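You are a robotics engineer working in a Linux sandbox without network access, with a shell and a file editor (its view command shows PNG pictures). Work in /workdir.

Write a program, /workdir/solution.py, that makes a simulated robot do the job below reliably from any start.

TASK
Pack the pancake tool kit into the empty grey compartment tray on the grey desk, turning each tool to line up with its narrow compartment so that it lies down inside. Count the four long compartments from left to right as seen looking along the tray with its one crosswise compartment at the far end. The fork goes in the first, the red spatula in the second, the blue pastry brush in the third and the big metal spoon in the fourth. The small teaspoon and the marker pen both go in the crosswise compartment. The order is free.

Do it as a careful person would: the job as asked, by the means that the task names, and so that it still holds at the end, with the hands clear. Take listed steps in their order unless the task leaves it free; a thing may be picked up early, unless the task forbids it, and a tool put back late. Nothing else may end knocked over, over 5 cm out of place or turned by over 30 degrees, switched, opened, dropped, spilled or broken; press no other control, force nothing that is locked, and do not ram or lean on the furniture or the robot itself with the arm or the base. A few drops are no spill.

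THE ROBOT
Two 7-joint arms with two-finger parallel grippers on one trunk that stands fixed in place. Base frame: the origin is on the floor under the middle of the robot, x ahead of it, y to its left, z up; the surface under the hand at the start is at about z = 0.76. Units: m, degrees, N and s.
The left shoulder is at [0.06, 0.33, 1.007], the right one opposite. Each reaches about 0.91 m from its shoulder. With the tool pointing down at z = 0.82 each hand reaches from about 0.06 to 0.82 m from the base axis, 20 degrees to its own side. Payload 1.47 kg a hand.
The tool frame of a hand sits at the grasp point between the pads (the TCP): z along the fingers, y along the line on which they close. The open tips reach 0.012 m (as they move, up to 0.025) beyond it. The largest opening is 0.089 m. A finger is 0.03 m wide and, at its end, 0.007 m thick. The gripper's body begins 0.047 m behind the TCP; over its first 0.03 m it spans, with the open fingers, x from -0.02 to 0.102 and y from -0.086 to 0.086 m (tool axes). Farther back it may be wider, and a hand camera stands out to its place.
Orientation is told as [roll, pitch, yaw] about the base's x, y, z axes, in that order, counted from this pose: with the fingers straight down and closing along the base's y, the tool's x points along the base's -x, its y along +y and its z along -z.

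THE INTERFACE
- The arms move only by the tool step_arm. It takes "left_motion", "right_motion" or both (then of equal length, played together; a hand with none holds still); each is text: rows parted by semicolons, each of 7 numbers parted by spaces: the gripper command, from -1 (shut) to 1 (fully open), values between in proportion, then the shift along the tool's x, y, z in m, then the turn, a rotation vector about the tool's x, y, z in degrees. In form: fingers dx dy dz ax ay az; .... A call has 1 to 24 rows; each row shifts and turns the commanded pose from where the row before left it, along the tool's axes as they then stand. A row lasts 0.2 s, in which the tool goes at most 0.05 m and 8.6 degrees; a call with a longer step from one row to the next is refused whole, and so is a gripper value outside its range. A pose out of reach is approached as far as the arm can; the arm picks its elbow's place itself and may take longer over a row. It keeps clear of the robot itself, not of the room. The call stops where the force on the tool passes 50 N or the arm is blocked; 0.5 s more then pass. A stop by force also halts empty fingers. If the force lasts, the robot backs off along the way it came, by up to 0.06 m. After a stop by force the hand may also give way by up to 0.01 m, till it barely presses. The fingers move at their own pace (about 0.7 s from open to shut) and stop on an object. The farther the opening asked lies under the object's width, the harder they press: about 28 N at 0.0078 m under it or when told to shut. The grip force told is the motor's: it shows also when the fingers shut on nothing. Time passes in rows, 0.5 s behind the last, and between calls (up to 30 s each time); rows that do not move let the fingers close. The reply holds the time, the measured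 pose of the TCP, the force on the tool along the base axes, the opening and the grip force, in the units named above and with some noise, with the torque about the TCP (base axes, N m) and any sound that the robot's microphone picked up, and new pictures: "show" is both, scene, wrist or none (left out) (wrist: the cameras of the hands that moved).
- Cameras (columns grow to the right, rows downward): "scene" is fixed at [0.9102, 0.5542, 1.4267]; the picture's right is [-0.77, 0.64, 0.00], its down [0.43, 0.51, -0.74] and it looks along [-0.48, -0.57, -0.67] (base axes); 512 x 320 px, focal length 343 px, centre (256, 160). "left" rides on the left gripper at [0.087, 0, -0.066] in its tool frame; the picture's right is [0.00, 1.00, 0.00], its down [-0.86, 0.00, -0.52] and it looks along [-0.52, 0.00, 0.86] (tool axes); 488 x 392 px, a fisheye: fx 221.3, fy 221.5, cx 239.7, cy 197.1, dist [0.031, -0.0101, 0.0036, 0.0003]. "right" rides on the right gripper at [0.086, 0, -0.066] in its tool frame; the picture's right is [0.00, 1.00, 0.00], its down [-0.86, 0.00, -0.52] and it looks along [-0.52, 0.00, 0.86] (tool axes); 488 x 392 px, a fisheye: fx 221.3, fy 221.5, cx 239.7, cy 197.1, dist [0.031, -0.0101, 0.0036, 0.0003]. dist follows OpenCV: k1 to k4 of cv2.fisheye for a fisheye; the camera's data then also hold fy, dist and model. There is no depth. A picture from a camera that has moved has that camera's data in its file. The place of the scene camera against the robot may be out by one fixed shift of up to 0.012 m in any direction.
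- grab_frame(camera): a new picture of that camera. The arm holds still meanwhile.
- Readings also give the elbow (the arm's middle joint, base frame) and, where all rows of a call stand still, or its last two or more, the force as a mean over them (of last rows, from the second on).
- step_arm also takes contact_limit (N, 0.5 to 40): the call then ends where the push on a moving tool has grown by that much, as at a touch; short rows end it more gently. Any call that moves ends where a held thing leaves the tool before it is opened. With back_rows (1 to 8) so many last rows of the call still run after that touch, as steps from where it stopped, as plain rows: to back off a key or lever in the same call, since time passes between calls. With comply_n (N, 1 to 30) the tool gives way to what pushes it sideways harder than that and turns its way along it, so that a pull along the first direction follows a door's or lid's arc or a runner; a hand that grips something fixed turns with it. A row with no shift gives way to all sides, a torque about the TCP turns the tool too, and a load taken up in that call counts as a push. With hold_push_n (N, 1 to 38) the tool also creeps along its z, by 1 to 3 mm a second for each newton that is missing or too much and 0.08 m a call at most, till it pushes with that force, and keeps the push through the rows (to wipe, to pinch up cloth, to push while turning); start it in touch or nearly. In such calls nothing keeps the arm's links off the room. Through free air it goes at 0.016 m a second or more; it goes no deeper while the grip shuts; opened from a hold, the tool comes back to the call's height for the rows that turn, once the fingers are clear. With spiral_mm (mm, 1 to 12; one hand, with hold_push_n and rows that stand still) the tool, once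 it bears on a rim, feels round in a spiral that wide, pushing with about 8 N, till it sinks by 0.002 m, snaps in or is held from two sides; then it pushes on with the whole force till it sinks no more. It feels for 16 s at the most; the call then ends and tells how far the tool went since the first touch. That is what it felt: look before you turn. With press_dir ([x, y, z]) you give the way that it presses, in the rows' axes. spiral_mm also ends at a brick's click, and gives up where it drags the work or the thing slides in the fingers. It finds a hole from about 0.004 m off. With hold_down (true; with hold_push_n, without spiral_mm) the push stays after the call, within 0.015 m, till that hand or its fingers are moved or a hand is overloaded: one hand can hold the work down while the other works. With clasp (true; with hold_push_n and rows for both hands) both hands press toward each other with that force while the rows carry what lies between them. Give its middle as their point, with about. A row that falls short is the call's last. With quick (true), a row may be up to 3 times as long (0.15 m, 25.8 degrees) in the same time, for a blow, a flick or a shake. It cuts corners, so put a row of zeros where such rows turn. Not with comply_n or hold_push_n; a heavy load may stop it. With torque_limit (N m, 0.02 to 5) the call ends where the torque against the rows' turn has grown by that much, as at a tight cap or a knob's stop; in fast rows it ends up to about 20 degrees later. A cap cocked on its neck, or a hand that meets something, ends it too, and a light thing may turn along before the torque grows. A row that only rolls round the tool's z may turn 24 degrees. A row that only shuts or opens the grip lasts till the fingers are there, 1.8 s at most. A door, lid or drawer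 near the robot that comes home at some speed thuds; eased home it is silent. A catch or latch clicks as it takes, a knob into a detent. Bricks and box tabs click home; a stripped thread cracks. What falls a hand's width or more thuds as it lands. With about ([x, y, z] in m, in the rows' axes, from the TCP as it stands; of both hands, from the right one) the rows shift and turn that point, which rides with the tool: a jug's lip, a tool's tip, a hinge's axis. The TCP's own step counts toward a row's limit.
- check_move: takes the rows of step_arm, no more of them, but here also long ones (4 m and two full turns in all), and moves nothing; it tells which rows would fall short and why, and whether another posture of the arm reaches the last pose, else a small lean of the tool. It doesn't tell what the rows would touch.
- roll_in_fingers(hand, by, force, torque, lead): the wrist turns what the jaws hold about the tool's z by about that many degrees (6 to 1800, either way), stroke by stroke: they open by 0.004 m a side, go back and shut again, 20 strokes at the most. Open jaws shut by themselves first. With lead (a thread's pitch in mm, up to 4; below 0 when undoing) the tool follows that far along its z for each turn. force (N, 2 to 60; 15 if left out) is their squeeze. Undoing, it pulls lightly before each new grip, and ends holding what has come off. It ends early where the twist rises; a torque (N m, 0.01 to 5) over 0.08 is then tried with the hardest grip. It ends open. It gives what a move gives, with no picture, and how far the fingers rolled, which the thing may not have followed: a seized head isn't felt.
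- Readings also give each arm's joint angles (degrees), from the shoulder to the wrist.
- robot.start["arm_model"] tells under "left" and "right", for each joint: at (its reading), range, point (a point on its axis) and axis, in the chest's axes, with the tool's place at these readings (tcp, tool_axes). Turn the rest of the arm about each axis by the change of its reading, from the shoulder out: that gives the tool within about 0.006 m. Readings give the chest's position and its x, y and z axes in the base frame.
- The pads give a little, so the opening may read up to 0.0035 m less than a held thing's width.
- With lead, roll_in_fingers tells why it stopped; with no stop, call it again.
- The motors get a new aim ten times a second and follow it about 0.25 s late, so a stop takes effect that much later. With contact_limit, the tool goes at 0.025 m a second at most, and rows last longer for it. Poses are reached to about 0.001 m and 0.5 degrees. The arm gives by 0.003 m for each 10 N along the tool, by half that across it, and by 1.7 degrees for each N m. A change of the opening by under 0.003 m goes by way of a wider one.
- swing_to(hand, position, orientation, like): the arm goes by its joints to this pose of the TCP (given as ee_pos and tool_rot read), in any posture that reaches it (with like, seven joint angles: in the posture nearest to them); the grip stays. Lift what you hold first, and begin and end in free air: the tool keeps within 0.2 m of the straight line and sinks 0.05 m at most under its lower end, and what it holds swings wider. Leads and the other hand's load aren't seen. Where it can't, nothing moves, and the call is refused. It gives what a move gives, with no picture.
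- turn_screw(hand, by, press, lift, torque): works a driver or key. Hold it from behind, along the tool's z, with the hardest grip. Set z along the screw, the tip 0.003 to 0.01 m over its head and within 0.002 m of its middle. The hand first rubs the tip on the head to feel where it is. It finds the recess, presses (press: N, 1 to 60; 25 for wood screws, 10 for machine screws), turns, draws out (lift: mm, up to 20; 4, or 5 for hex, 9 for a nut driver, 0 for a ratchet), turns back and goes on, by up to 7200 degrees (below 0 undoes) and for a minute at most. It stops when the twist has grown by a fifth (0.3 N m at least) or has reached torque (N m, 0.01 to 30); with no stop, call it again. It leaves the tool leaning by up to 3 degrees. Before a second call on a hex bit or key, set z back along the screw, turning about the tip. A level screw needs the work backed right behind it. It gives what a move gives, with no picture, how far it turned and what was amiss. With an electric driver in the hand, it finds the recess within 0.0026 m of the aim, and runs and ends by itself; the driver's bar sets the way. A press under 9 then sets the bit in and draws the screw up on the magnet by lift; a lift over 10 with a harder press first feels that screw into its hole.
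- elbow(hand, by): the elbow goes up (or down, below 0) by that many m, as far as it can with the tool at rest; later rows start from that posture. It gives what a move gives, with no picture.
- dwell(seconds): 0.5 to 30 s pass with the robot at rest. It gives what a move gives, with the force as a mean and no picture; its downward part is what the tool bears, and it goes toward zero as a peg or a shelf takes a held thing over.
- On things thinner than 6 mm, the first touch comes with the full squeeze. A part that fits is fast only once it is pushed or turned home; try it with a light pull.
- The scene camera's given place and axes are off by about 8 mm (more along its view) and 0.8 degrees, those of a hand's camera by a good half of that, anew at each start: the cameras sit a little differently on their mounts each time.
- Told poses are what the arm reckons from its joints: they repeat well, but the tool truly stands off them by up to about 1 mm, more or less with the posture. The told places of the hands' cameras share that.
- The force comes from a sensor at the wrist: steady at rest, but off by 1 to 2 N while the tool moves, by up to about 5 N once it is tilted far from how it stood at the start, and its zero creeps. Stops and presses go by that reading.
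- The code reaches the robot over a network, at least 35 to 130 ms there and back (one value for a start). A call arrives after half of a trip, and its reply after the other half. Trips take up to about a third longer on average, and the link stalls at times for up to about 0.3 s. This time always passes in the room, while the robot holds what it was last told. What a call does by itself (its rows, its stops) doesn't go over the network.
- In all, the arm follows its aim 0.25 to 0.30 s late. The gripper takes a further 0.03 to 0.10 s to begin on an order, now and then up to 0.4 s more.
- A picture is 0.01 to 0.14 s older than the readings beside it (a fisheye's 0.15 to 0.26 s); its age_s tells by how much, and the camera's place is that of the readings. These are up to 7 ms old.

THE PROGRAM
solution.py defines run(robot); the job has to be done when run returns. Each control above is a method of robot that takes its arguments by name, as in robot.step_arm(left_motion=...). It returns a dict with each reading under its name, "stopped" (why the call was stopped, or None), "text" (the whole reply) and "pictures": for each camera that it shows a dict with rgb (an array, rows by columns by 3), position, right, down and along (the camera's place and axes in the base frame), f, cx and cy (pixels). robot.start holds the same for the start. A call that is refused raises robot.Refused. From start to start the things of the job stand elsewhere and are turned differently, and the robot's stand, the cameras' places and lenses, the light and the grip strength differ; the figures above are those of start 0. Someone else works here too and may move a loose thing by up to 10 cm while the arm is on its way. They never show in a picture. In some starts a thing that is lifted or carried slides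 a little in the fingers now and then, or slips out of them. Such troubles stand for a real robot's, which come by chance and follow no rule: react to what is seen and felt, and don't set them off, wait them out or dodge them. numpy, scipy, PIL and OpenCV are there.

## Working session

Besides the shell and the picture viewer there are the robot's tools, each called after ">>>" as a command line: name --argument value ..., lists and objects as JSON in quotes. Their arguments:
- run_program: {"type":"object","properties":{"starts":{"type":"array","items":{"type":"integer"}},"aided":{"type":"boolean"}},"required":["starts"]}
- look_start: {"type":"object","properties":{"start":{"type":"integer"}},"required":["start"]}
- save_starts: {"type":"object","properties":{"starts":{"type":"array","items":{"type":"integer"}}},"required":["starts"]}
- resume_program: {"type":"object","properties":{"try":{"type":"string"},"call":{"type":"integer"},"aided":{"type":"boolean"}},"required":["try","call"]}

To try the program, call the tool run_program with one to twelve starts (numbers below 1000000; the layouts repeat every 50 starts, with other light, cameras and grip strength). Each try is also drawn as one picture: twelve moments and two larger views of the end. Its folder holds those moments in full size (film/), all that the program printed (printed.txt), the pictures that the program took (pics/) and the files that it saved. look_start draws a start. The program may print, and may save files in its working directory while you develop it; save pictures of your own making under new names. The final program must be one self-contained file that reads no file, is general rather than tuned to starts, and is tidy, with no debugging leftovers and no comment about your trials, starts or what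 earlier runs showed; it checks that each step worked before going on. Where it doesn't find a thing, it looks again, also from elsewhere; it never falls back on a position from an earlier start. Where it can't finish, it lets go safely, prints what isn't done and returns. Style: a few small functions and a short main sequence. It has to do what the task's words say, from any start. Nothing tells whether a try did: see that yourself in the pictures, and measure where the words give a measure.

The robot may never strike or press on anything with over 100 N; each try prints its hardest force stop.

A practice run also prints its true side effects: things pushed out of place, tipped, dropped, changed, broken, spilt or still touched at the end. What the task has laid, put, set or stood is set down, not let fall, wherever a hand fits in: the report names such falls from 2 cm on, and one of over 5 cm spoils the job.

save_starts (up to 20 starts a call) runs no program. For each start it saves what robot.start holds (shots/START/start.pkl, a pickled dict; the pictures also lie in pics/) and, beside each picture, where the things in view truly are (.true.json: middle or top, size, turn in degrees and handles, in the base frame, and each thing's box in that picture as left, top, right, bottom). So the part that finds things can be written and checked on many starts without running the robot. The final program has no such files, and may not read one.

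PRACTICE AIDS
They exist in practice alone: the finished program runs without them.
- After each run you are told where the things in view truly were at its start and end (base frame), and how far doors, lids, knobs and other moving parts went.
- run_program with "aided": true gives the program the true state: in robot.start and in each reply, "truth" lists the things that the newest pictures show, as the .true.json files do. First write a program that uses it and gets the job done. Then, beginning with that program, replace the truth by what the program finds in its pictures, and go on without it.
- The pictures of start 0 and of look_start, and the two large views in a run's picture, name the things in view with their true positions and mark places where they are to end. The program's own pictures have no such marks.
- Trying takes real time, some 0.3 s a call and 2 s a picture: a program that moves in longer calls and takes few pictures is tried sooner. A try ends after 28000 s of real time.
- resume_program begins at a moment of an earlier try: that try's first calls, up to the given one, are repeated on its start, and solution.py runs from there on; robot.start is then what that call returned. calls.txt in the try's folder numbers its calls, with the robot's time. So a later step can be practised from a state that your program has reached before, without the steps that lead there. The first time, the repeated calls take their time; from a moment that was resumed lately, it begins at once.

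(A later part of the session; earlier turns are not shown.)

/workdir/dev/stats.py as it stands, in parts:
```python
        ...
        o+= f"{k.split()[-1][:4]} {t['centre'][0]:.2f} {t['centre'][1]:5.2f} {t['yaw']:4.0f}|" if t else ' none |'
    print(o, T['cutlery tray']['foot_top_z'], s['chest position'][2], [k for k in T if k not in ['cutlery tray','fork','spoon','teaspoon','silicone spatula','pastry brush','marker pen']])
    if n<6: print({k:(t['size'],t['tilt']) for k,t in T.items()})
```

```bash
cd /workdir; cat > dev/common.py <<'E'
import json,pickle,os,numpy as np
NAMES={'fork':'fork','spoon':'spoon','teaspoon':'teaspoon','silicone spatula':'spatula','pastry brush':'brush','marker pen':'pen','cutlery tray':'tray'}
def truth(n):
    T={}
    for c in ('scene','left','right'):
        for t in json.load(open(f'/workdir/shots/{n}/pics/000_{c}.true.json'))['things']:
            if t['name']!='cutlery': T[NAMES.get(t['name'],t['name'])]=t
    return T
def start(n): return pickle.load(open(f'/workdir/shots/{n}/start.pkl','rb'))
E
cat > dev/lay.py <<'E'
import sys; sys.path.insert(0,'/workdir/dev')
from common import *
import cv2
S=220
W=np.full((5*260,10*200,3),255,np.uint8)
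col=dict(fork=(0,160,0),spoon=(0,0,0),teaspoon=(160,0,160),spatula=(0,0,255),brush=(255,0,0),pen=(0,140,200),tray=(120,120,120))
for n in range(50):
    T=truth(n); ox,oy=(n%10)*200,(n//10)*260
    P=lambda p:(int(ox+105-p[1]*S),int(oy+250-p[0]*S))
    for k,t in T.items():
        if k not in col:
            print(n,k,t); continue
        a=np.radians(t['yaw']);R=np.array([[np.cos(a),-np.sin(a)],[np.sin(a),np.cos(a)]]);c=np.array(t['centre'][:2]);h=np.array(t['size'][:2])/2
        pts=[P(c+R@(h*s)) for s in [(1,1),(1,-1),(-1,-1),(-1,1)]]
        cv2.polylines(W,[np.array(pts)],True,col[k],1,cv2.LINE_AA)
        if k=='tray': cv2.line(W,P(c+R@[-.145,.105]),P(c+R@[.145,.105]),col[k])
        else: cv2.circle(W,P(c+R@[h[0],0]),3,col[k],-1)
    cv2.circle(W,P((.06,.33)),4,(0,0,0),-1);cv2.circle(W,P((.06,-.33)),4,(0,0,0),-1)
    cv2.putText(W,str(n),(ox+90,oy+250),0,.5,(0,0,0)); cv2.rectangle(W,(ox,oy),(ox+200,oy+260),(200,200,200))
cv2.imwrite('/tmp/lay.png',W)
for k in col:
    A=np.array([truth(n)[k]['centre']+[truth(n)[k]['yaw']]+truth(n)[k]['size']+truth(n)[k]['foot_top_z'] for n in range(50)])
    print(k,A.min(0),A.max(0))
print([ (n,truth(n)['tray']['centre'][:2],truth(n)['tray']['yaw']) for n in range(50) if truth(n)['tray']['yaw']!=0])
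for h in ('left','right'):
    A=np.array([start(n)[h+'_ee_pos']+start(n)[h+'_tool_rot']+start(n)[h+'_joint angles']+start(n)['chest position'] for n in range(50)]); print(A.min(0),A.max(0))
    A=np.array([[start(n)[h][k] for k in ('f','cx','cy')]+list(start(n)[h]['rgb'].shape) for n in range(50)]); print(A.min(0),A.max(0))
A=np.array([list(start(n)['scene']['position'])+[start(n)['scene']['f']] for n in range(50)]); print(A.min(0),A.max(0))
print(set(tuple(start(n)['scene'].keys()) for n in range(50)))
E
python dev/lay.py
```

```text
15 bottle cap {'name': 'bottle cap', 'centre': [0.648, 0.665, 1.075], 'size': [0.034, 0.034, 0.016], 'yaw': 20.0, 'tilt': 0, 'foot_top_z': [1.067, 1.083]}
15 monitor {'name': 'monitor', 'centre': [0.837, 0.474, 0.985], 'size': [0.384, 0.179, 0.45], 'yaw': -29.0, 'tilt': 0, 'foot_top_z': [0.76, 1.21], 'box': [364, 244, 496, 423]}
15 water bottle {'name': 'water bottle', 'centre': [0.648, 0.665, 0.92], 'size': [0.086, 0.086, 0.32], 'yaw': 20.0, 'tilt': 0, 'foot_top_z': [0.76, 1.08], 'box': [477, 219, 498, 261]}
46 bottle cap {'name': 'bottle cap', 'centre': [0.698, 0.615, 1.075], 'size': [0.034, 0.034, 0.016], 'yaw': 20.0, 'tilt': 0, 'foot_top_z': [1.067, 1.083]}
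46 water bottle {'name': 'water bottle', 'centre': [0.698, 0.615, 0.92], 'size': [0.086, 0.086, 0.32], 'yaw': 20.0, 'tilt': 0, 'foot_top_z': [0.76, 1.08], 'box': [439, 226, 493, 288]}
fork [ 2.25e-01 -3.44e-01  7.71e-01 -1.68e+02  1.95e-01  2.50e-02  2.20e-02
  7.60e-01  7.82e-01] [5.94e-01 4.00e-03 7.71e-01 1.77e+02 1.95e-01 2.50e-02 2.20e-02 7.60e-01
 7.82e-01]
spoon [ 4.71e-01 -3.47e-01  7.69e-01 -1.78e+02  1.89e-01  3.90e-02  1.80e-02
  7.60e-01  7.78e-01] [8.94e-01 4.60e-02 7.69e-01 1.76e+02 1.89e-01 3.90e-02 1.80e-02 7.60e-01
 7.78e-01]
teaspoon [ 2.56e-01 -3.55e-01  7.67e-01 -1.79e+02  1.40e-01  2.90e-02  1.40e-02
  7.60e-01  7.74e-01] [ 5.93e-01 -9.20e-02  7.67e-01  1.78e+02  1.40e-01  2.90e-02  1.40e-02
  7.60e-01  7.74e-01]
spatula [ 3.28e-01  2.33e-01  7.66e-01 -1.77e+02  2.66e-01  5.40e-02  1.30e-02
  7.60e-01  7.73e-01] [5.56e-01 3.54e-01 7.66e-01 1.73e+02 2.66e-01 5.40e-02 1.30e-02 7.60e-01
 7.73e-01]
brush [ 2.68e-01  3.10e-02  7.66e-01 -1.80e+02  2.06e-01  3.60e-02  1.10e-02
  7.60e-01  7.71e-01] [5.36e-01 2.90e-01 7.66e-01 1.79e+02 2.06e-01 3.60e-02 1.10e-02 7.60e-01
 7.71e-01]
pen [ 5.43e-01 -2.90e-02  7.69e-01 -1.75e+02  1.35e-01  2.00e-02  1.80e-02
  7.60e-01  7.78e-01] [8.52e-01 3.40e-01 7.69e-01 1.47e+02 1.35e-01 2.00e-02 1.80e-02 7.60e-01
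 7.78e-01]
tray [ 3.52e-01 -7.20e-02  7.85e-01 -9.60e+01  2.90e-01  3.60e-01  5.00e-02
  7.60e-01  8.10e-01] [6.46e-01 6.60e-02 7.85e-01 9.90e+01 2.90e-01 3.60e-01 5.00e-02 7.60e-01
 8.10e-01]
[(7, [0.352, -0.037], -96.0), (10, [0.407, -0.063], 98.0), (12, [0.446, 0.025], -87.0), (13, [0.495, 0.042], 82.0), (16, [0.646, 0.066], 84.0), (17, [0.588, 0.001], 99.0), (19, [0.572, -0.009], -88.0), (24, [0.441, -0.072], -92.0), (26, [0.495, -0.029], -80.0), (29, [0.517, 0.002], -88.0), (35, [0.562, -0.013], -95.0), (37, [0.578, -0.01], -86.0), (47, [0.473, -0.003], -86.0), (48, [0.559, 0.06], -90.0)]
[ 3.6060e-01  7.9600e-02  9.8750e-01 -1.0000e-01 -1.0000e-01 -1.0000e-01
  1.5200e+01 -4.1400e+01 -6.5100e+01  1.0960e+02 -2.8700e+01  6.5800e+01
 -1.5890e+02 -2.0000e-04 -2.0000e-04  1.0069e+00] [ 4.8660e-01  3.1470e-01  1.0963e+00  1.0000e-01  2.0000e-01  1.0000e-01
  8.8200e+01  3.0000e+00  1.4400e+01  1.2900e+02  3.0000e-01  9.2300e+01
 -1.3840e+02  2.0000e-04  3.0000e-04  1.0072e+00]Traceback (most recent call last):
  File "/workdir/dev/lay.py", line 27, in <module>
    A=np.array([[start(n)[h][k] for k in ('f','cx','cy')]+list(start(n)[h]['rgb'].shape) for n in range(50)]); print(A.min(0),A.max(0))
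                 ~~~~~~~~^^^
KeyError: 'left'
```

View /tmp/lay.png

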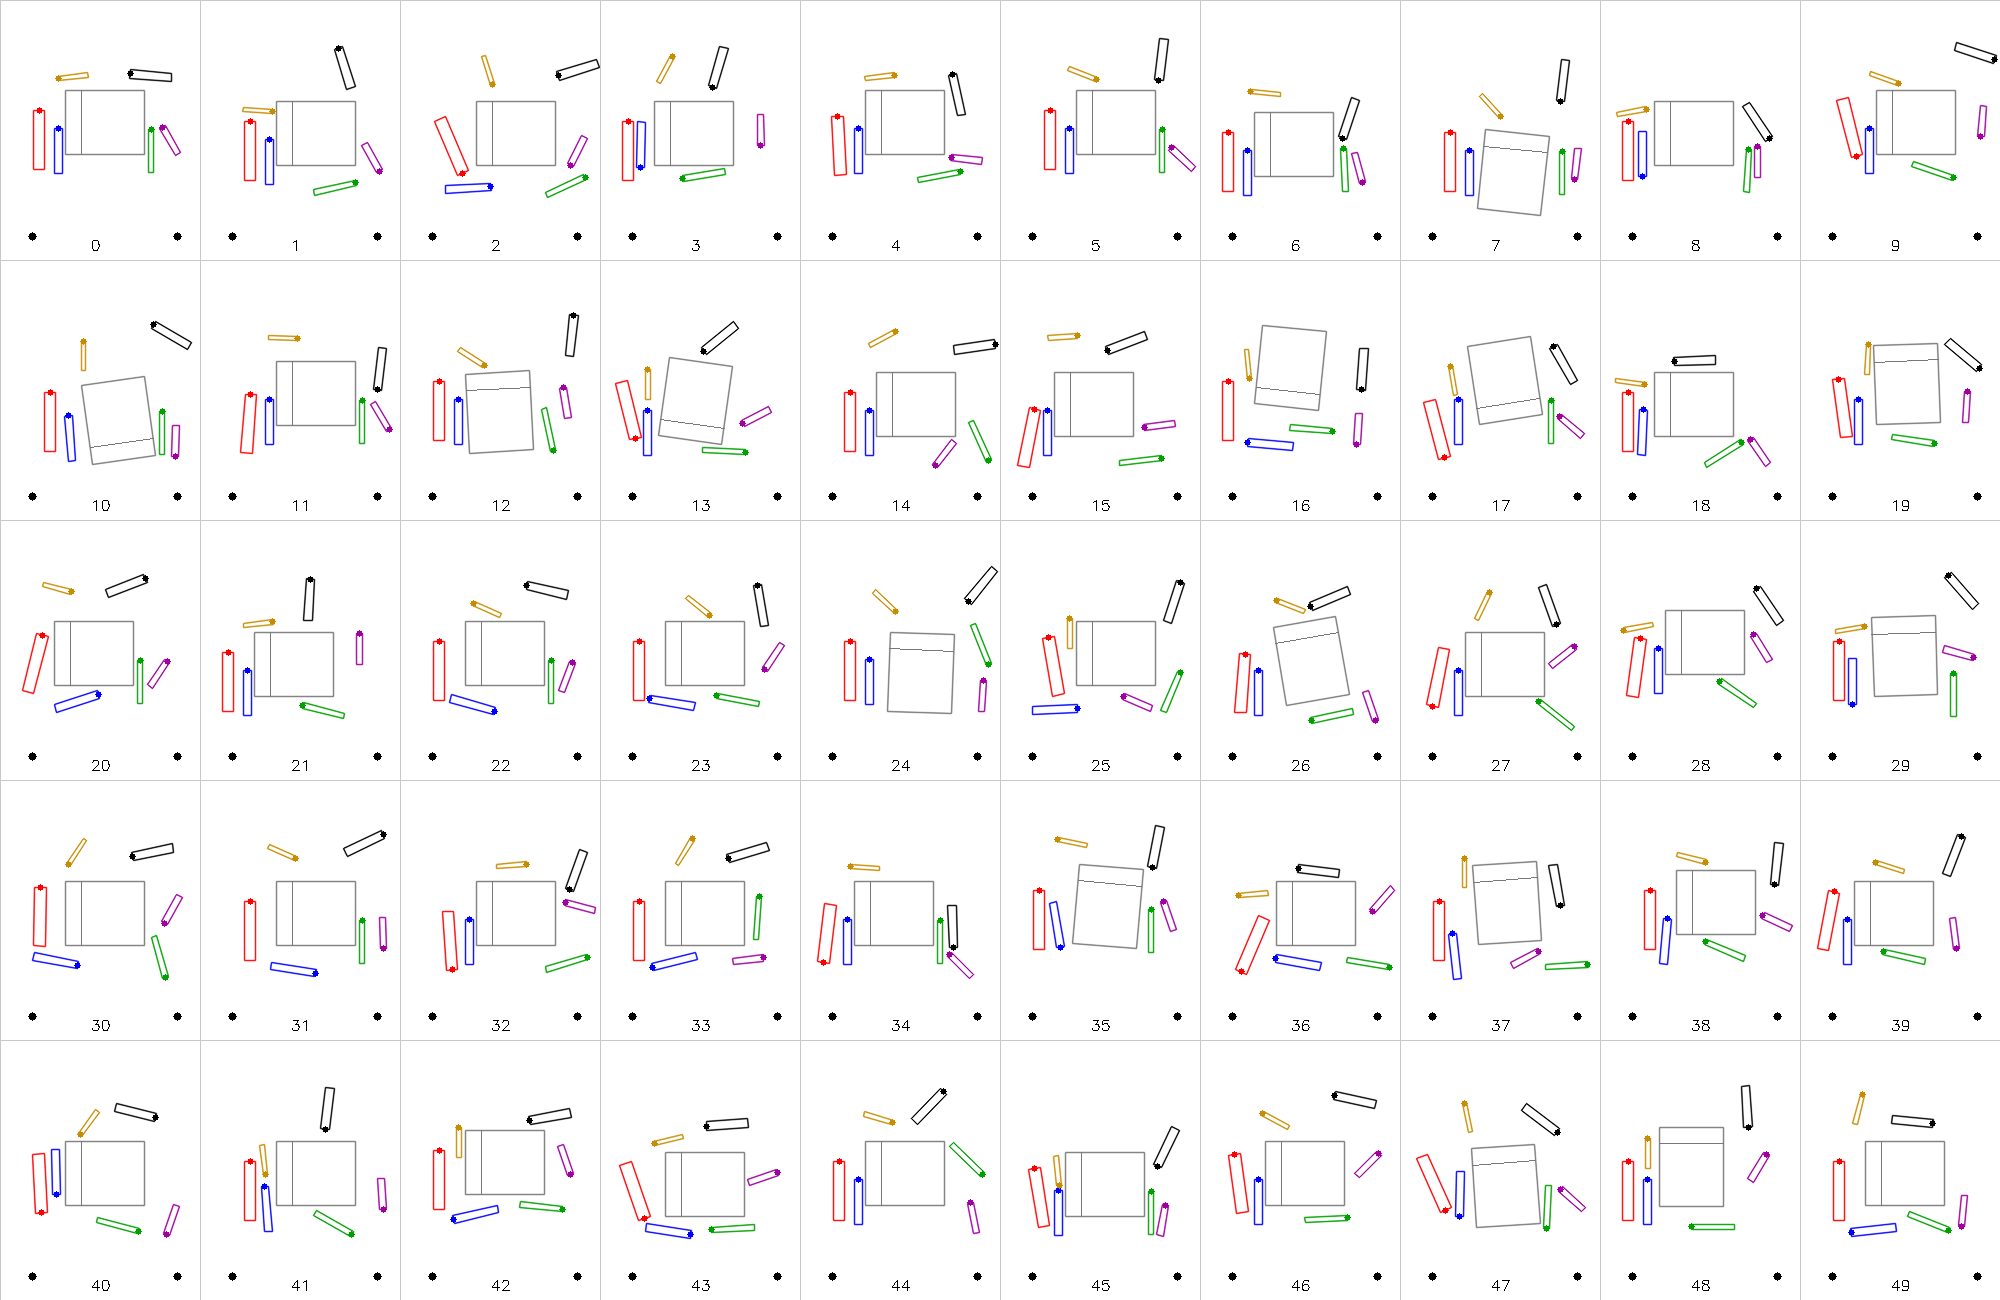

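```bash
cd /workdir; python - <<'E'
import sys; sys.path.insert(0,'dev')
from common import *
print(start(0).keys())
print(set(tuple(start(n).keys()) for n in range(50)))
print(set(tuple(start(n)['pictures'].keys()) for n in range(50)))
for h in ('left','right'):
    A=np.array([start(n)[h+'_ee_pos']+start(n)[h+'_tool_rot']+start(n)[h+'_joint angles']+start(n)['chest position'] for n in range(50)]); print(A.min(0).round(2),A.max(0).round(2))
    A=np.array([[start(n)['pictures'][h][k] for k in ('f','cx','cy')]+list(start(n)['pictures'][h]['rgb'].shape) for n in range(50)]); print(A.min(0),A.max(0))
    A=np.array([list(start(n)['pictures'][h]['position']-start(n)[h+'_ee_pos'])+list(start(n)['pictures'][h]['along']) for n in range(50)]); print(A.min(0),A.max(0))
A=np.array([list(start(n)['pictures']['scene']['position'])+[start(n)['pictures']['scene']['f']] for n in range(50)]); print(A.min(0),A.max(0))
print(set(tuple(start(n)['pictures']['scene'].keys()) for n in range(50)))
for n in (15,46): print(truth(n)['spatula'],truth(n)['tray'])
E
```

```text
dict_keys(['stopped', 'text', 'time_s', 'left_ee_pos', 'left_tool_rot', 'left_wrist_force', 'left_moment', 'left_width', 'left_grip_force', 'left_joint angles', 'left_elbow', 'right_ee_pos', 'right_tool_rot', 'right_wrist_force', 'right_moment', 'right_width', 'right_grip_force', 'right_joint angles', 'right_elbow', 'chest position', 'chest axes', 'pictures', 'arm_model'])
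{('stopped', 'text', 'time_s', 'left_ee_pos', 'left_tool_rot', 'left_wrist_force', 'left_moment', 'left_width', 'left_grip_force', 'left_joint angles', 'left_elbow', 'right_ee_pos', 'right_tool_rot', 'right_wrist_force', 'right_moment', 'right_width', 'right_grip_force', 'right_joint angles', 'right_elbow', 'chest position', 'chest axes', 'pictures', 'arm_model')}
{('scene', 'right', 'left')}
[ 3.600e-01  8.000e-02  9.900e-01 -1.000e-01 -1.000e-01 -1.000e-01
  1.520e+01 -4.140e+01 -6.510e+01  1.096e+02 -2.870e+01  6.580e+01
 -1.589e+02 -0.000e+00 -0.000e+00  1.010e+00] [ 4.900e-01  3.100e-01  1.100e+00  1.000e-01  2.000e-01  1.000e-01
  8.820e+01  3.000e+00  1.440e+01  1.290e+02  3.000e-01  9.230e+01
 -1.384e+02  0.000e+00  0.000e+00  1.010e+00]
[221.3 239.7 197.1 392.  488.    3. ] [221.3 239.7 197.1 392.  488.    3. ]
[-0.0883 -0.0009  0.0642  0.5153 -0.0017 -0.8571] [-0.0852  0.0011  0.0664  0.5194  0.0025 -0.8545]
[ 3.500e-01 -3.300e-01  9.900e-01 -2.000e-01 -1.000e-01 -2.000e-01
 -7.000e+01 -4.450e+01 -8.950e+01  9.840e+01 -4.300e+01  6.660e+01
 -1.609e+02 -0.000e+00 -0.000e+00  1.010e+00] [ 5.800e-01 -9.000e-02  1.100e+00  3.000e-01  1.000e-01  2.000e-01
  1.166e+02  2.270e+01  9.400e+01  1.274e+02  4.000e-01  9.430e+01
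 -1.339e+02  0.000e+00  0.000e+00  1.010e+00]
[221.3 239.7 197.1 392.  488.    3. ] [221.3 239.7 197.1 392.  488.    3. ]
[-0.087  -0.0009  0.0656  0.5152 -0.0032 -0.8571] [-8.510e-02  8.000e-04  6.750e-02  5.192e-01  7.400e-03 -8.547e-01]
[  0.4235  -0.6994   1.3684 297.4   ] [  1.3615   1.1157   1.935  439.6   ]
{('position', 'right', 'down', 'along', 'f', 'cx', 'cy', 'age_s', 'rgb')}
{'name': 'silicone spatula', 'centre': [0.328, 0.344, 0.766], 'size': [0.266, 0.054, 0.013], 'yaw': -11.0, 'tilt': 0, 'foot_top_z': [0.76, 0.773], 'handles': [[0.28, 0.354, 0.767]], 'box': [445, 83, 498, 178]} {'name': 'cutlery tray', 'centre': [0.48, 0.05, 0.785], 'size': [0.29, 0.36, 0.05], 'yaw': 0.0, 'tilt': 0, 'foot_top_z': [0.76, 0.81], 'box': [261, 71, 477, 261]}
{'name': 'silicone spatula', 'centre': [0.483, 0.301, 0.766], 'size': [0.266, 0.054, 0.013], 'yaw': 8.0, 'tilt': 0, 'foot_top_z': [0.76, 0.773], 'handles': [[0.434, 0.295, 0.767]], 'box': [399, 127, 440, 229]} {'name': 'cutlery tray', 'centre': [0.53, 0.0, 0.785], 'size': [0.29, 0.36, 0.05], 'yaw': 0.0, 'tilt': 0, 'foot_top_z': [0.76, 0.81], 'box': [221, 139, 408, 267]}
```

```bash
cd /workdir; cat > dev/motion0.py <<'E'
import numpy as np, pickle, time
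from scipy.spatial.transform import Rotation as Rot
DOWN=np.diag([-1.,1,-1])
def orient(yaw,pitch=0,roll=0):
    return Rot.from_euler('xyz',[roll,pitch,yaw],degrees=True).as_matrix()@DOWN
class Arm:
    def __init__(s,robot,side):
        s.robot,s.side,s.r=robot,side,robot.start; s.grip=1; s.yaw=0.
    @property
    def pos(s): return np.array(s.r[s.side+'_ee_pos'])
    @property
    def rpy(s): return np.array(s.r[s.side+'_tool_rot'])
    @property
    def R(s): return orient(*s.rpy[::-1])
    def go(s,p,yaw=None,pitch=0,roll=0,step=0.04,**kw):
        p=np.array(p,float); p0=s.pos; a0=s.rpy[::-1].copy(); a0[0]=s.yaw+(a0[0]-s.yaw+180)%360-180
        if yaw is None: yaw=s.yaw
        a1=np.array([yaw,pitch,roll],float)
        n=int(max(np.linalg.norm(p-p0)/step,np.linalg.norm(a1-a0)/7.5))+1
        rows=[];P,R=p0,s.R
        for t in np.arange(1,n+1)/n:
            P1,R1=p0+t*(p-p0),orient(*(a0+t*(a1-a0)))
            rows.append([s.grip,*(R.T@(P1-P)),*Rot.from_matrix(R.T@R1).as_rotvec(degrees=True)]);P,R=P1,R1
        for i in range(0,n,24):
            s.r=s.robot.step_arm(**{s.side+'_motion':';'.join(' '.join(f'{v:.5f}' for v in r) for r in rows[i:i+24])},**kw)
            if s.r['stopped']: break
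        s.yaw=yaw
        return s.r
    def open(s,w):
        s.grip=max(-1,min(1,w/0.089*2-1))
        s.r=s.robot.step_arm(**{s.side+'_motion':f'{s.grip} 0 0 0 0 0 0'})
        return s.r
    def say(s,tag=''):
        g=lambda k:s.r[s.side+'_'+k]
        print(tag,s.r['time_s'],g('ee_pos'),g('tool_rot'),'F',g('wrist_force'),'w',g('width'),g('grip_force'),'q',g('joint angles'),s.r['stopped'])
    def shot(s):
        r=s.robot.grab_frame(camera=s.side); return r
E
cat dev/motion0.py > solution.py; cat >> solution.py <<'E'
def run(robot):
    L,R=Arm(robot,'left'),Arm(robot,'right'); D=[]
    t=time.time()
    def look(A,p,yaw,pitch=0):
        A.go(p,yaw,pitch); A.say('look'); r=A.shot(); D.append((A.side,A.r,r))
    L.go([.4,.4,1.05],20)
    look(R,[.55,-.05,1.0],0)
    print(D[-1][1]['text']); print(D[-1][2].keys(),D[-1][2]['text']); print(D[-1][1].keys())
    look(R,[.58,-.05,1.0],-90)
    look(R,[.55,0,1.0],-180)
    look(R,[.58,0,.95],-270)
    look(R,[.58,0.1,.88],-270)
    look(R,[.58,-.1,.88],-270)
    look(R,[.55,0,.88],-180)
    look(R,[.58,-.1,.88],-90)
    look(R,[.58,.05,.88],-90)
    look(R,[.42,-.21,.87],-180)
    look(R,[.47,-.31,.85],-150)
    look(R,[.76,-.24,.87],-95)
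    R.go([.55,-.1,.9],-90); R.open(0.0); R.say('closed')
    for nm,p,yaw in [('desk',[.38,-.1],-90),('floor',[.546,-.033],-90),('div',[.58,-.033],-180),('cross',[.58,.105],-90),('rim',[.58,-.177],-90),('rim2',[.438,0],-180)]:
        R.go(p+[.86],yaw); R.go(p+[.775],step=.005,contact_limit=3); R.say(nm); print(R.r['text'][:200] if nm=='desk' else '')
        if nm=='floor':
            z=R.pos[2]+.006
            R.go(p+[z]); 
            R.go([.546,-.13,z]);R.go([.546,-.17,z],step=.002,contact_limit=1.0); R.say('end-')
            R.go([.546,.06,z]);R.go([.546,.1,z],step=.002,contact_limit=1.0); R.say('end+')
            R.go(p+[z]); R.go([.58,-.033,z],step=.002,contact_limit=1.0); R.say('side+')
            R.go(p+[z]); R.go([.51,-.033,z],step=.002,contact_limit=1.0); R.say('side-')
            R.go(p+[z]);
        R.go(p+[.86])
    R.open(1); look(R,[.4,-.35,1.0],-90)
    look(L,[.55,.05,1.0],0)
    look(L,[.58,.05,1.0],90)
    look(L,[.55,0,1.0],180)
    look(L,[.58,0,.92],270)
    look(L,[.42,.21,.87],180)
    look(L,[.46,.30,.89],180)
    look(L,[.74,.17,.86],96)
    pickle.dump(D,open('explore0.pkl','wb'))
    print(time.time()-t)
E
```

```text
(no output)
```

>>> run_program --starts '[0]' --aided true

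```text
start 0: the program ran to its end; ended at 122 s after 72 calls; force stops 0; side effects: none; picture: runs/004_start0/film.png
truly, at the start (base frame, m): fork middle [0.45, -0.21, 0.771], turned 0.0 degrees; cutlery top [0.478, -0.033, 0.764], turned 0.0 degrees; silicone spatula middle [0.5, 0.3, 0.766], turned 0.0 degrees; cutlery top [0.546, -0.033, 0.764], turned 0.0 degrees; pastry brush middle [0.45, 0.21, 0.766], turned 0.0 degrees; cutlery top [0.614, -0.033, 0.764], turned 0.0 degrees; spoon middle [0.793, -0.208, 0.769], turned 85.0 degrees; cutlery top [0.682, -0.033, 0.764], turned 0.0 degrees; teaspoon middle [0.497, -0.296, 0.767], turned 30.0 degrees; cutlery top [0.58, 0.138, 0.764], turned 0.0 degrees; marker pen middle [0.788, 0.145, 0.769], turned 96.0 degrees; cutlery tray middle [0.58, 0.0, 0.785], turned 0.0 degrees
truly, at the end (base frame, m): fork middle [0.45, -0.21, 0.771], turned 0.0 degrees; cutlery top [0.478, -0.031, 0.764], turned 0.0 degrees; silicone spatula middle [0.5, 0.3, 0.766], turned 0.0 degrees; cutlery top [0.546, -0.031, 0.764], turned 0.0 degrees; pastry brush middle [0.45, 0.21, 0.766], turned 0.0 degrees; spoon middle [0.793, -0.208, 0.769], turned 85.0 degrees; teaspoon middle [0.497, -0.296, 0.767], turned 30.0 degrees; cutlery top [0.58, 0.14, 0.764], turned 0.0 degrees; marker pen middle [0.788, 0.145, 0.769], turned 96.0 degrees; cutlery tray middle [0.58, 0.002, 0.785], turned 0.0 degrees; monitor middle [0.937, 0.424, 0.985], turned -29.0 degrees; water bottle middle [0.748, 0.615, 0.92], turned 20.0 degrees
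5, 106.5, -29.7, 48.2, -38.2] stopped in row 11 (right hand): the force on the tool changed by as much as was asked; the commanded pose now lies on the row's line, as far along as the tool got
div 75.7 [0.5804, -0.0326, 0.8311] [-0.1, 0.0, -180.0] F [0.2, 0.0, 0.9] w 0.0 22.7 q [10.5, 35.4, 23.6, 94.0, -16.5, 54.0, 39.9] stopped in row 8 (right hand): the force on the tool changed by as much as was asked; the commanded pose now lies on the row's line, as far along as the tool got

cross 82.0 [0.5807, 0.1054, 0.8311] [-0.1, -0.1, -89.9] F [-0.4, -0.3, 0.6] w 0.0 22.6 q [20.5, 55.9, 34.9, 63.0, -30.3, 69.6, -36.6] stopped in row 9 (right hand): the force on the tool changed by as much as was asked; the commanded pose now lies on the row's line, as far along as the tool got

rim 88.6 [0.5797, -0.177, 0.8341] [0.0, 0.0, -90.0] F [-0.6, -0.5, 2.1] w 0.0 22.7 q [-18.7, 28.5, 39.0, 109.2, -23.0, 50.2, -58.1] stopped in row 7 (right hand): the force on the tool changed by as much as was asked; the commanded pose now lies on the row's line, as far along as the tool got

rim2 94.8 [0.4376, 0.0014, 0.8341] [-0.1, 0.2, 180.0] F [0.1, -0.2, 0.4] w 0.0 22.5 q [10.8, 19.0, 31.8, 119.6, -14.2, 44.8, 51.4] stopped in row 8 (right hand): the force on the tool changed by as much as was asked; the commanded pose now lies on the row's line, as far along as the tool got

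look 100.4 [0.3996, -0.3503, 1.0007] [0.3, 0.3, -90.0] F [-0.6, -0.2, -0.4] w 0.0889 0.1 q [-2.7, -26.8, -0.8, 136.9, 0.0, 69.6, -93.4] None
look 103.9 [0.5498, 0.0512, 0.9995] [0.2, 0.1, -0.1] F [0.0, 0.3, 0.0] w 0.0889 0.0 q [69.6, 24.6, -50.1, 88.5, 19.1, 76.1, -162.8] None
look 107.2 [0.58, 0.05, 0.9995] [0.0, 0.0, 90.0] F [0.2, 0.1, -0.3] w 0.0889 0.0 q [71.4, 38.0, -63.9, 79.3, 33.9, 83.1, -81.4] None
look 111.3 [0.5501, -0.0023, 0.9983] [0.0, 0.1, 179.9] F [-0.3, 0.0, 0.2] w 0.0889 0.0 q [81.4, 47.0, -76.9, 78.1, 45.4, 88.6, 8.9] None
look 114.5 [0.5799, 0.0002, 0.9203] [-0.1, 0.1, -89.8] F [0.1, 0.5, -0.3] w 0.0889 0.1 q [78.3, 62.0, -82.0, 78.4, 60.9, 88.6, 92.5] None
look 117.8 [0.4195, 0.2104, 0.8688] [0.4, -0.2, 180.0] F [-0.2, -0.2, 0.2] w 0.0889 0.0 q [116.9, 42.4, -103.3, 140.4, 48.4, 62.2, -18.7] None
look 119.2 [0.4609, 0.2998, 0.8914] [-0.1, 0.1, 179.9] F [-0.1, -0.4, 0.7] w 0.0889 0.1 q [101.1, 37.3, -103.0, 135.2, 41.8, 62.0, -27.9] None
look 122.3 [0.7403, 0.1703, 0.8613] [0.0, -0.1, 96.1] F [0.4, -0.3, 0.9] w 0.0889 0.0 q [30.9, 62.5, -42.5, 48.1, 37.4, 79.8, -83.8] None
94.80691385269165
```

```bash
cd /workdir; ls runs/004_start0 runs/004_start0/pics | head -30; grep -v '^look' runs/004_start0/printed.txt | cut -c1-260 | head -60
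python -c "
from PIL import Image
import glob
F=sorted(glob.glob('runs/004_start0/pics/*.png')); print(F)
F=[f for f in F if '/000_' not in f]
W=Image.new('RGB',(488*4,392*3))
for i,f in enumerate(F[:12]): W.paste(Image.open(f),((i%4)*488,(i//4)*392))
W.save('/tmp/m0.png')
"
```

```text
runs/004_start0:
calls.txt
explore0.pkl
film
film.png
pics
printed.txt
solution.py

runs/004_start0/pics:
000_left.json
000_left.png
000_right.json
000_right.png
000_scene.json
000_scene.png
003_right.json
003_right.png
006_right.json
006_right.png
008_right.json
008_right.png
011_right.json
011_right.png
013_right.json
013_right.png
015_right.json
015_right.png
018_right.json
018_right.png
time_s: 3.4
left_ee_pos: [0.3998, 0.3995, 1.0497]
left_tool_rot: [0.2, 0.0, 20.0]
left_wrist_force: [0.1, -0.1, -0.4]
left_moment: [0.01, 0.01, 0.0]
left_width: 0.0889
left_grip_force: 0.1
left_joint angles: [52.6, -42.4, -45.7, 126.2, -29.1, 87.0, -142.7]
left_elbow: [-0.0142, 0.488, 1.248]
right_ee_pos: [0.5506, -0.0503, 0.9996]
right_tool_rot: [-0.1, 0.1, -0.1]
right_wrist_force: [0.2, 0.1, -0.5]
right_moment: [0.0, 0.01, 0.0]
right_width: 0.0889
right_grip_force: 0.1
right_joint angles: [-20.3, 33.2, 67.4, 87.6, -30.9, 80.1, -130.6]
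right_elbow: [0.243, -0.3459, 1.2411]
right joints allow a turn about the tool's z of: [320.0, -60.0]
chest position: [0.0001, 0.0003, 1.0071]
chest axes: [[1.0, 0.0001, -0.0002], [-0.0001, 1.0, 0.0], [0.0002, 0.0, 1.0]]
dict_keys(['stopped', 'text', 'taken', 'truth', 'pictures']) taken
dict_keys(['stopped', 'text', 'time_s', 'left_ee_pos', 'left_tool_rot', 'left_wrist_force', 'left_moment', 'left_width', 'left_grip_force', 'left_joint angles', 'left_elbow', 'right_ee_pos', 'right_tool_rot', 'right_wrist_force', 'right_moment', 'right_width',
closed 35.9 [0.5503, -0.1002, 0.8994] [-0.1, 0.0, -90.2] F [-0.1, -0.1, 0.0] w 0.0 22.7 q [-14.6, 23.5, 45.1, 105.6, -19.2, 58.9, -51.5] None
desk 41.7 [0.381, -0.0986, 0.7841] [-0.1, 0.0, -89.9] F [0.1, 0.0, -0.1] w 0.0 22.8 q [-18.6, 11.0, 52.6, 143.9, -17.4, 30.6, -41.6] stopped in row 18 (right hand): the force on the tool changed by as much as was asked; the commanded pose now lies on the row's
time_s: 41.7
left_ee_pos: [0.3998, 0.3998, 1.0498]
left_tool_rot: [0.2, 0.1, 20.0]
left_wrist_force: [0.1, 0.0, 0.2]
left_moment: [-0.02, 0.01, -0.01]
left_width: 0.0889
left_grip_force: 0.0
left_join
floor 48.4 [0.5454, -0.0327, 0.7882] [0.1, 0.0, -90.3] F [-0.2, -0.2, 0.0] w 0.0 22.6 q [-3.8, 40.3, 41.1, 102.5, -33.8, 50.0, -36.7] stopped in row 17 (right hand): the force on the tool changed by as much as was asked; the commanded pose now lies on the row'

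end- 54.0 [0.5452, -0.1544, 0.7946] [0.1, 0.1, -90.2] F [-0.2, -0.1, -0.3] w 0.0 22.6 q [-20.7, 30.6, 43.0, 116.4, -29.8, 44.1, -49.4] stopped in row 14 (right hand): the force on the tool changed by as much as was asked; the commanded pose now lies on the row
end+ 60.0 [0.5457, 0.0881, 0.794] [-0.1, 0.0, -89.9] F [-0.2, -0.2, -0.3] w 0.0 22.8 q [14.9, 51.3, 37.1, 80.1, -32.9, 59.8, -31.9] stopped in row 17 (right hand): the force on the tool changed by as much as was asked; the commanded pose now lies on the row's 
side+ 64.6 [0.5651, -0.0335, 0.7945] [0.1, -0.1, -90.0] F [-0.3, 0.0, -0.5] w 0.0 22.5 q [-1.0, 41.0, 37.9, 98.0, -30.9, 51.8, -40.4] stopped in row 12 (right hand): the force on the tool changed by as much as was asked; the commanded pose now lies on the row'
side- 68.2 [0.528, -0.0325, 0.7944] [-0.3, 0.3, -90.0] F [-0.2, -0.2, -0.2] w 0.0 22.5 q [-2.7, 36.2, 39.5, 106.5, -29.7, 48.2, -38.2] stopped in row 11 (right hand): the force on the tool changed by as much as was asked; the commanded pose now lies on the row
div 75.7 [0.5804, -0.0326, 0.8311] [-0.1, 0.0, -180.0] F [0.2, 0.0, 0.9] w 0.0 22.7 q [10.5, 35.4, 23.6, 94.0, -16.5, 54.0, 39.9] stopped in row 8 (right hand): the force on the tool changed by as much as was asked; the commanded pose now lies on the row's lin

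cross 82.0 [0.5807, 0.1054, 0.8311] [-0.1, -0.1, -89.9] F [-0.4, -0.3, 0.6] w 0.0 22.6 q [20.5, 55.9, 34.9, 63.0, -30.3, 69.6, -36.6] stopped in row 9 (right hand): the force on the tool changed by as much as was asked; the commanded pose now lies on the row's

rim 88.6 [0.5797, -0.177, 0.8341] [0.0, 0.0, -90.0] F [-0.6, -0.5, 2.1] w 0.0 22.7 q [-18.7, 28.5, 39.0, 109.2, -23.0, 50.2, -58.1] stopped in row 7 (right hand): the force on the tool changed by as much as was asked; the commanded pose now lies on the row's l

rim2 94.8 [0.4376, 0.0014, 0.8341] [-0.1, 0.2, 180.0] F [0.1, -0.2, 0.4] w 0.0 22.5 q [10.8, 19.0, 31.8, 119.6, -14.2, 44.8, 51.4] stopped in row 8 (right hand): the force on the tool changed by as much as was asked; the commanded pose now lies on the row's li

94.80691385269165
['runs/004_start0/pics/000_left.png', 'runs/004_start0/pics/000_right.png', 'runs/004_start0/pics/000_scene.png', 'runs/004_start0/pics/003_right.png', 'runs/004_start0/pics/006_right.png', 'runs/004_start0/pics/008_right.png', 'runs/004_start0/pics/011_right.png', 'runs/004_start0/pics/013_right.png', 'runs/004_start0/pics/015_right.png', 'runs/004_start0/pics/018_right.png', 'runs/004_start0/pics/020_right.png', 'runs/004_start0/pics/023_right.png', 'runs/004_start0/pics/025_right.png', 'runs/004_start0/pics/028_right.png', 'runs/004_start0/pics/030_right.png', 'runs/004_start0/pics/074_right.png', 'runs/004_start0/pics/076_left.png', 'runs/004_start0/pics/079_left.png', 'runs/004_start0/pics/081_left.png', 'runs/004_start0/pics/084_left.png', 'runs/004_start0/pics/086_left.png', 'runs/004_start0/pics/088_left.png', 'runs/004_start0/pics/091_left.png']
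```

View /tmp/m0.png

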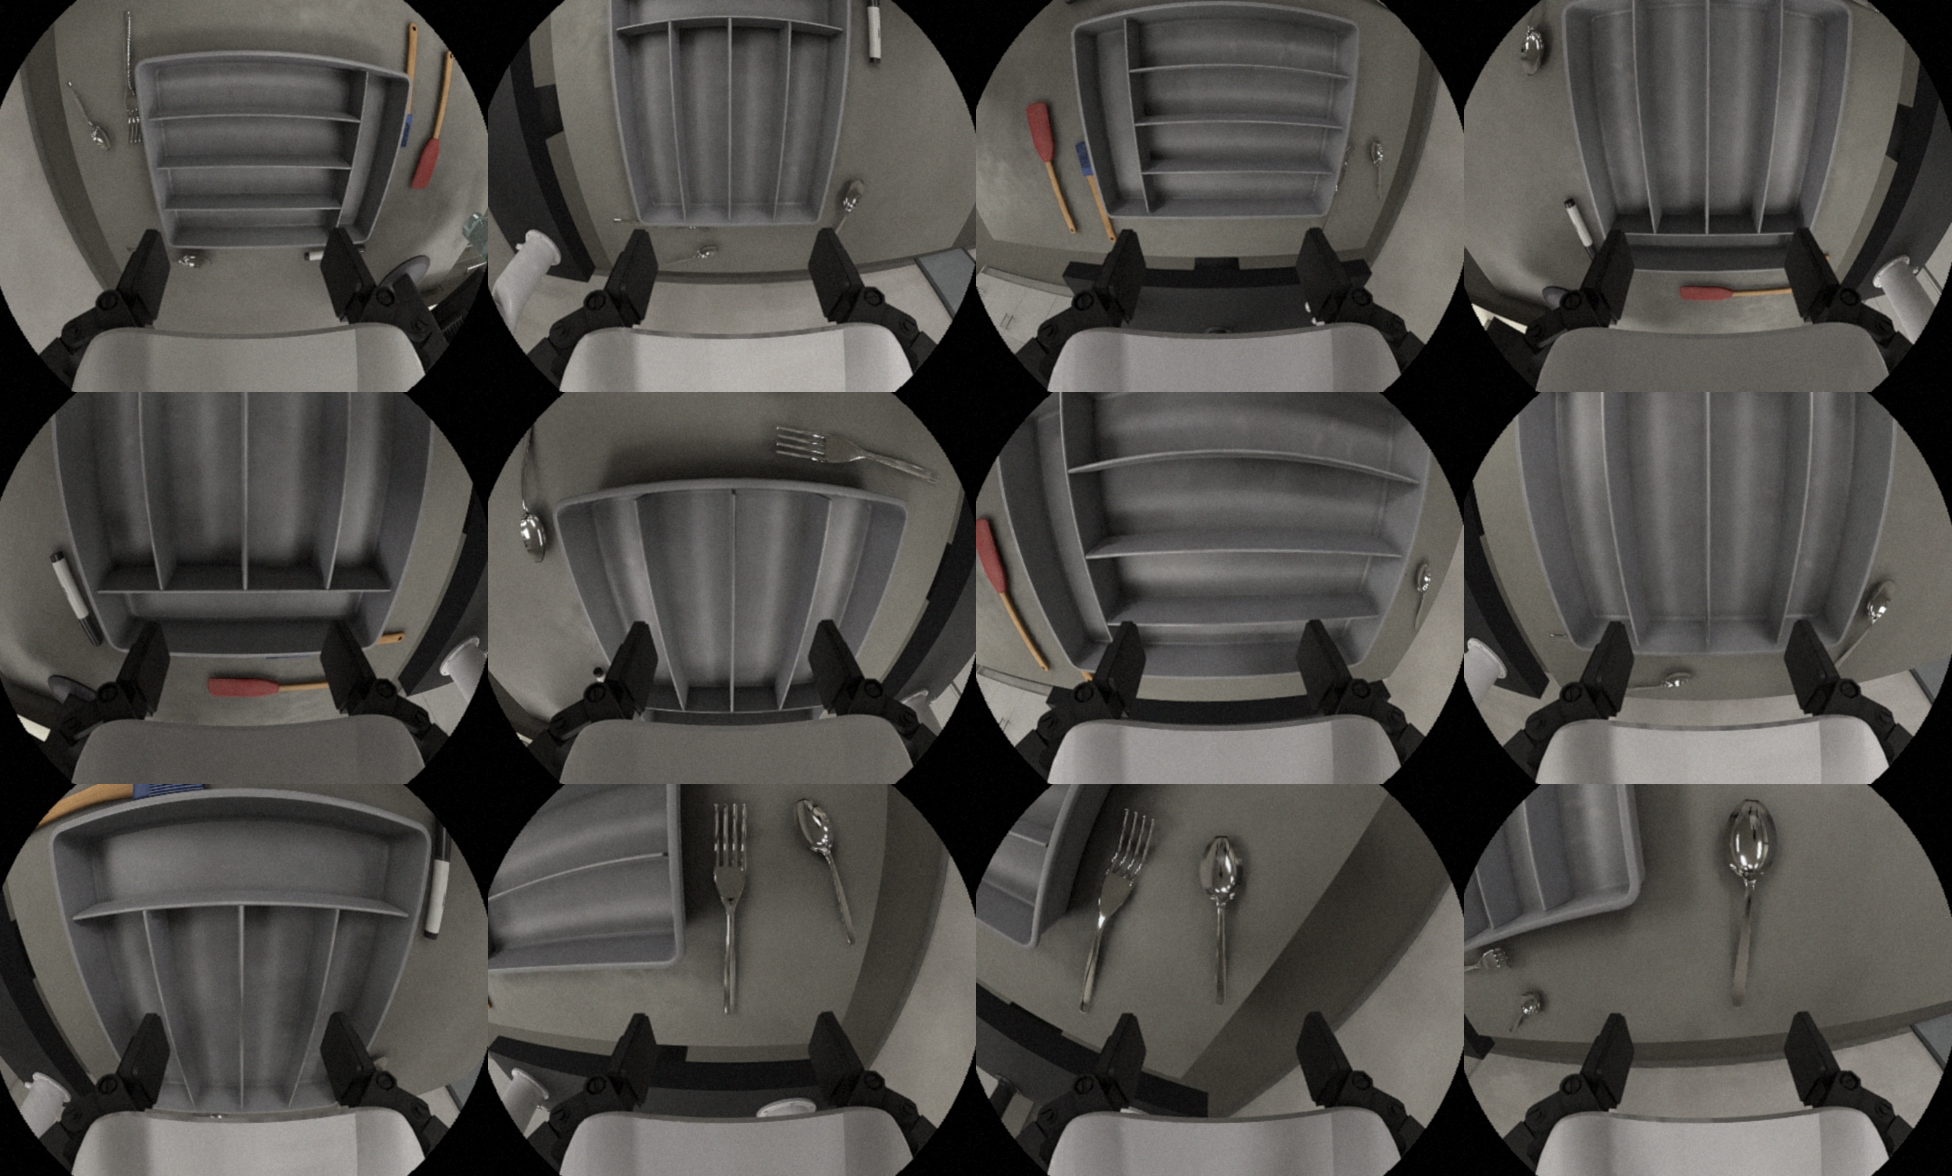

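```bash
cd /workdir; cat > dev/vis0.py <<'E'
import numpy as np, cv2, pickle
from scipy.spatial.transform import Rotation as Rot
from scipy import ndimage as ndi
from scipy.optimize import least_squares
def project(pic,P,fix=np.zeros(6)):
    A=np.array([pic['right'],pic['down'],pic['along']])
    q=((P-pic['position'])@A.T-fix[:3])@Rot.from_rotvec(fix[3:6]).as_matrix()
    if 'dist' not in pic:
        return q[...,:2]/q[...,2:]*pic['f']+[pic['cx'],pic['cy']]
    r=np.hypot(q[...,0],q[...,1])+1e-9; t=np.arctan2(r,q[...,2]); k=pic['dist']
    d=t*(1+t**2*(k[0]+t**2*(k[1]+t**2*(k[2]+t**2*k[3]))))
    s=1+fix[6] if len(fix)>6 else 1; c=fix[7:9] if len(fix)>6 else 0
    return q[...,:2]*(d/r)[...,None]*[pic['f'],pic['fy']]*s+[pic['cx'],pic['cy']]+c
def grid(c,yaw,size,res,z):
    u=np.arange(-size[0]/2,size[0]/2+res/2,res);v=np.arange(-size[1]/2,size[1]/2+res/2,res)
    U,V=np.meshgrid(u,v);a=np.radians(yaw)
    return np.dstack([c[0]+U*np.cos(a)-V*np.sin(a),c[1]+U*np.sin(a)+V*np.cos(a),np.full(U.shape,z) if np.isscalar(z) else z(U)])
def warp(pic,G,fix=np.zeros(6)):
    uv=project(pic,G,fix).astype(np.float32)
    return cv2.remap(pic['rgb'],uv,None,cv2.INTER_CUBIC)
E
cat > dev/cal0.py <<'E'
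import sys; sys.path.insert(0,'dev')
from vis0 import *
D=pickle.load(open('runs/004_start0/explore0.pkl','rb'))
pics=[(s,g['pictures'][s]) for s,r,g in D]
W=[]
for i in (0,1,2,3,4,5,7,8):
    W.append(warp(pics[i][1],grid([.58,0],0,(.34,.40),.00075,.807)))
cv2.imwrite('/tmp/m0.png',np.clip(np.vstack([np.hstack(W[:4]),np.hstack(W[4:])])[...,::-1]*1.6,0,255))
E
python dev/cal0.py
```

```text
[ WARN:0@1.393] global loadsave.cpp:1063 imwrite_ Unsupported depth image for selected encoder is fallbacked to CV_8U.
```

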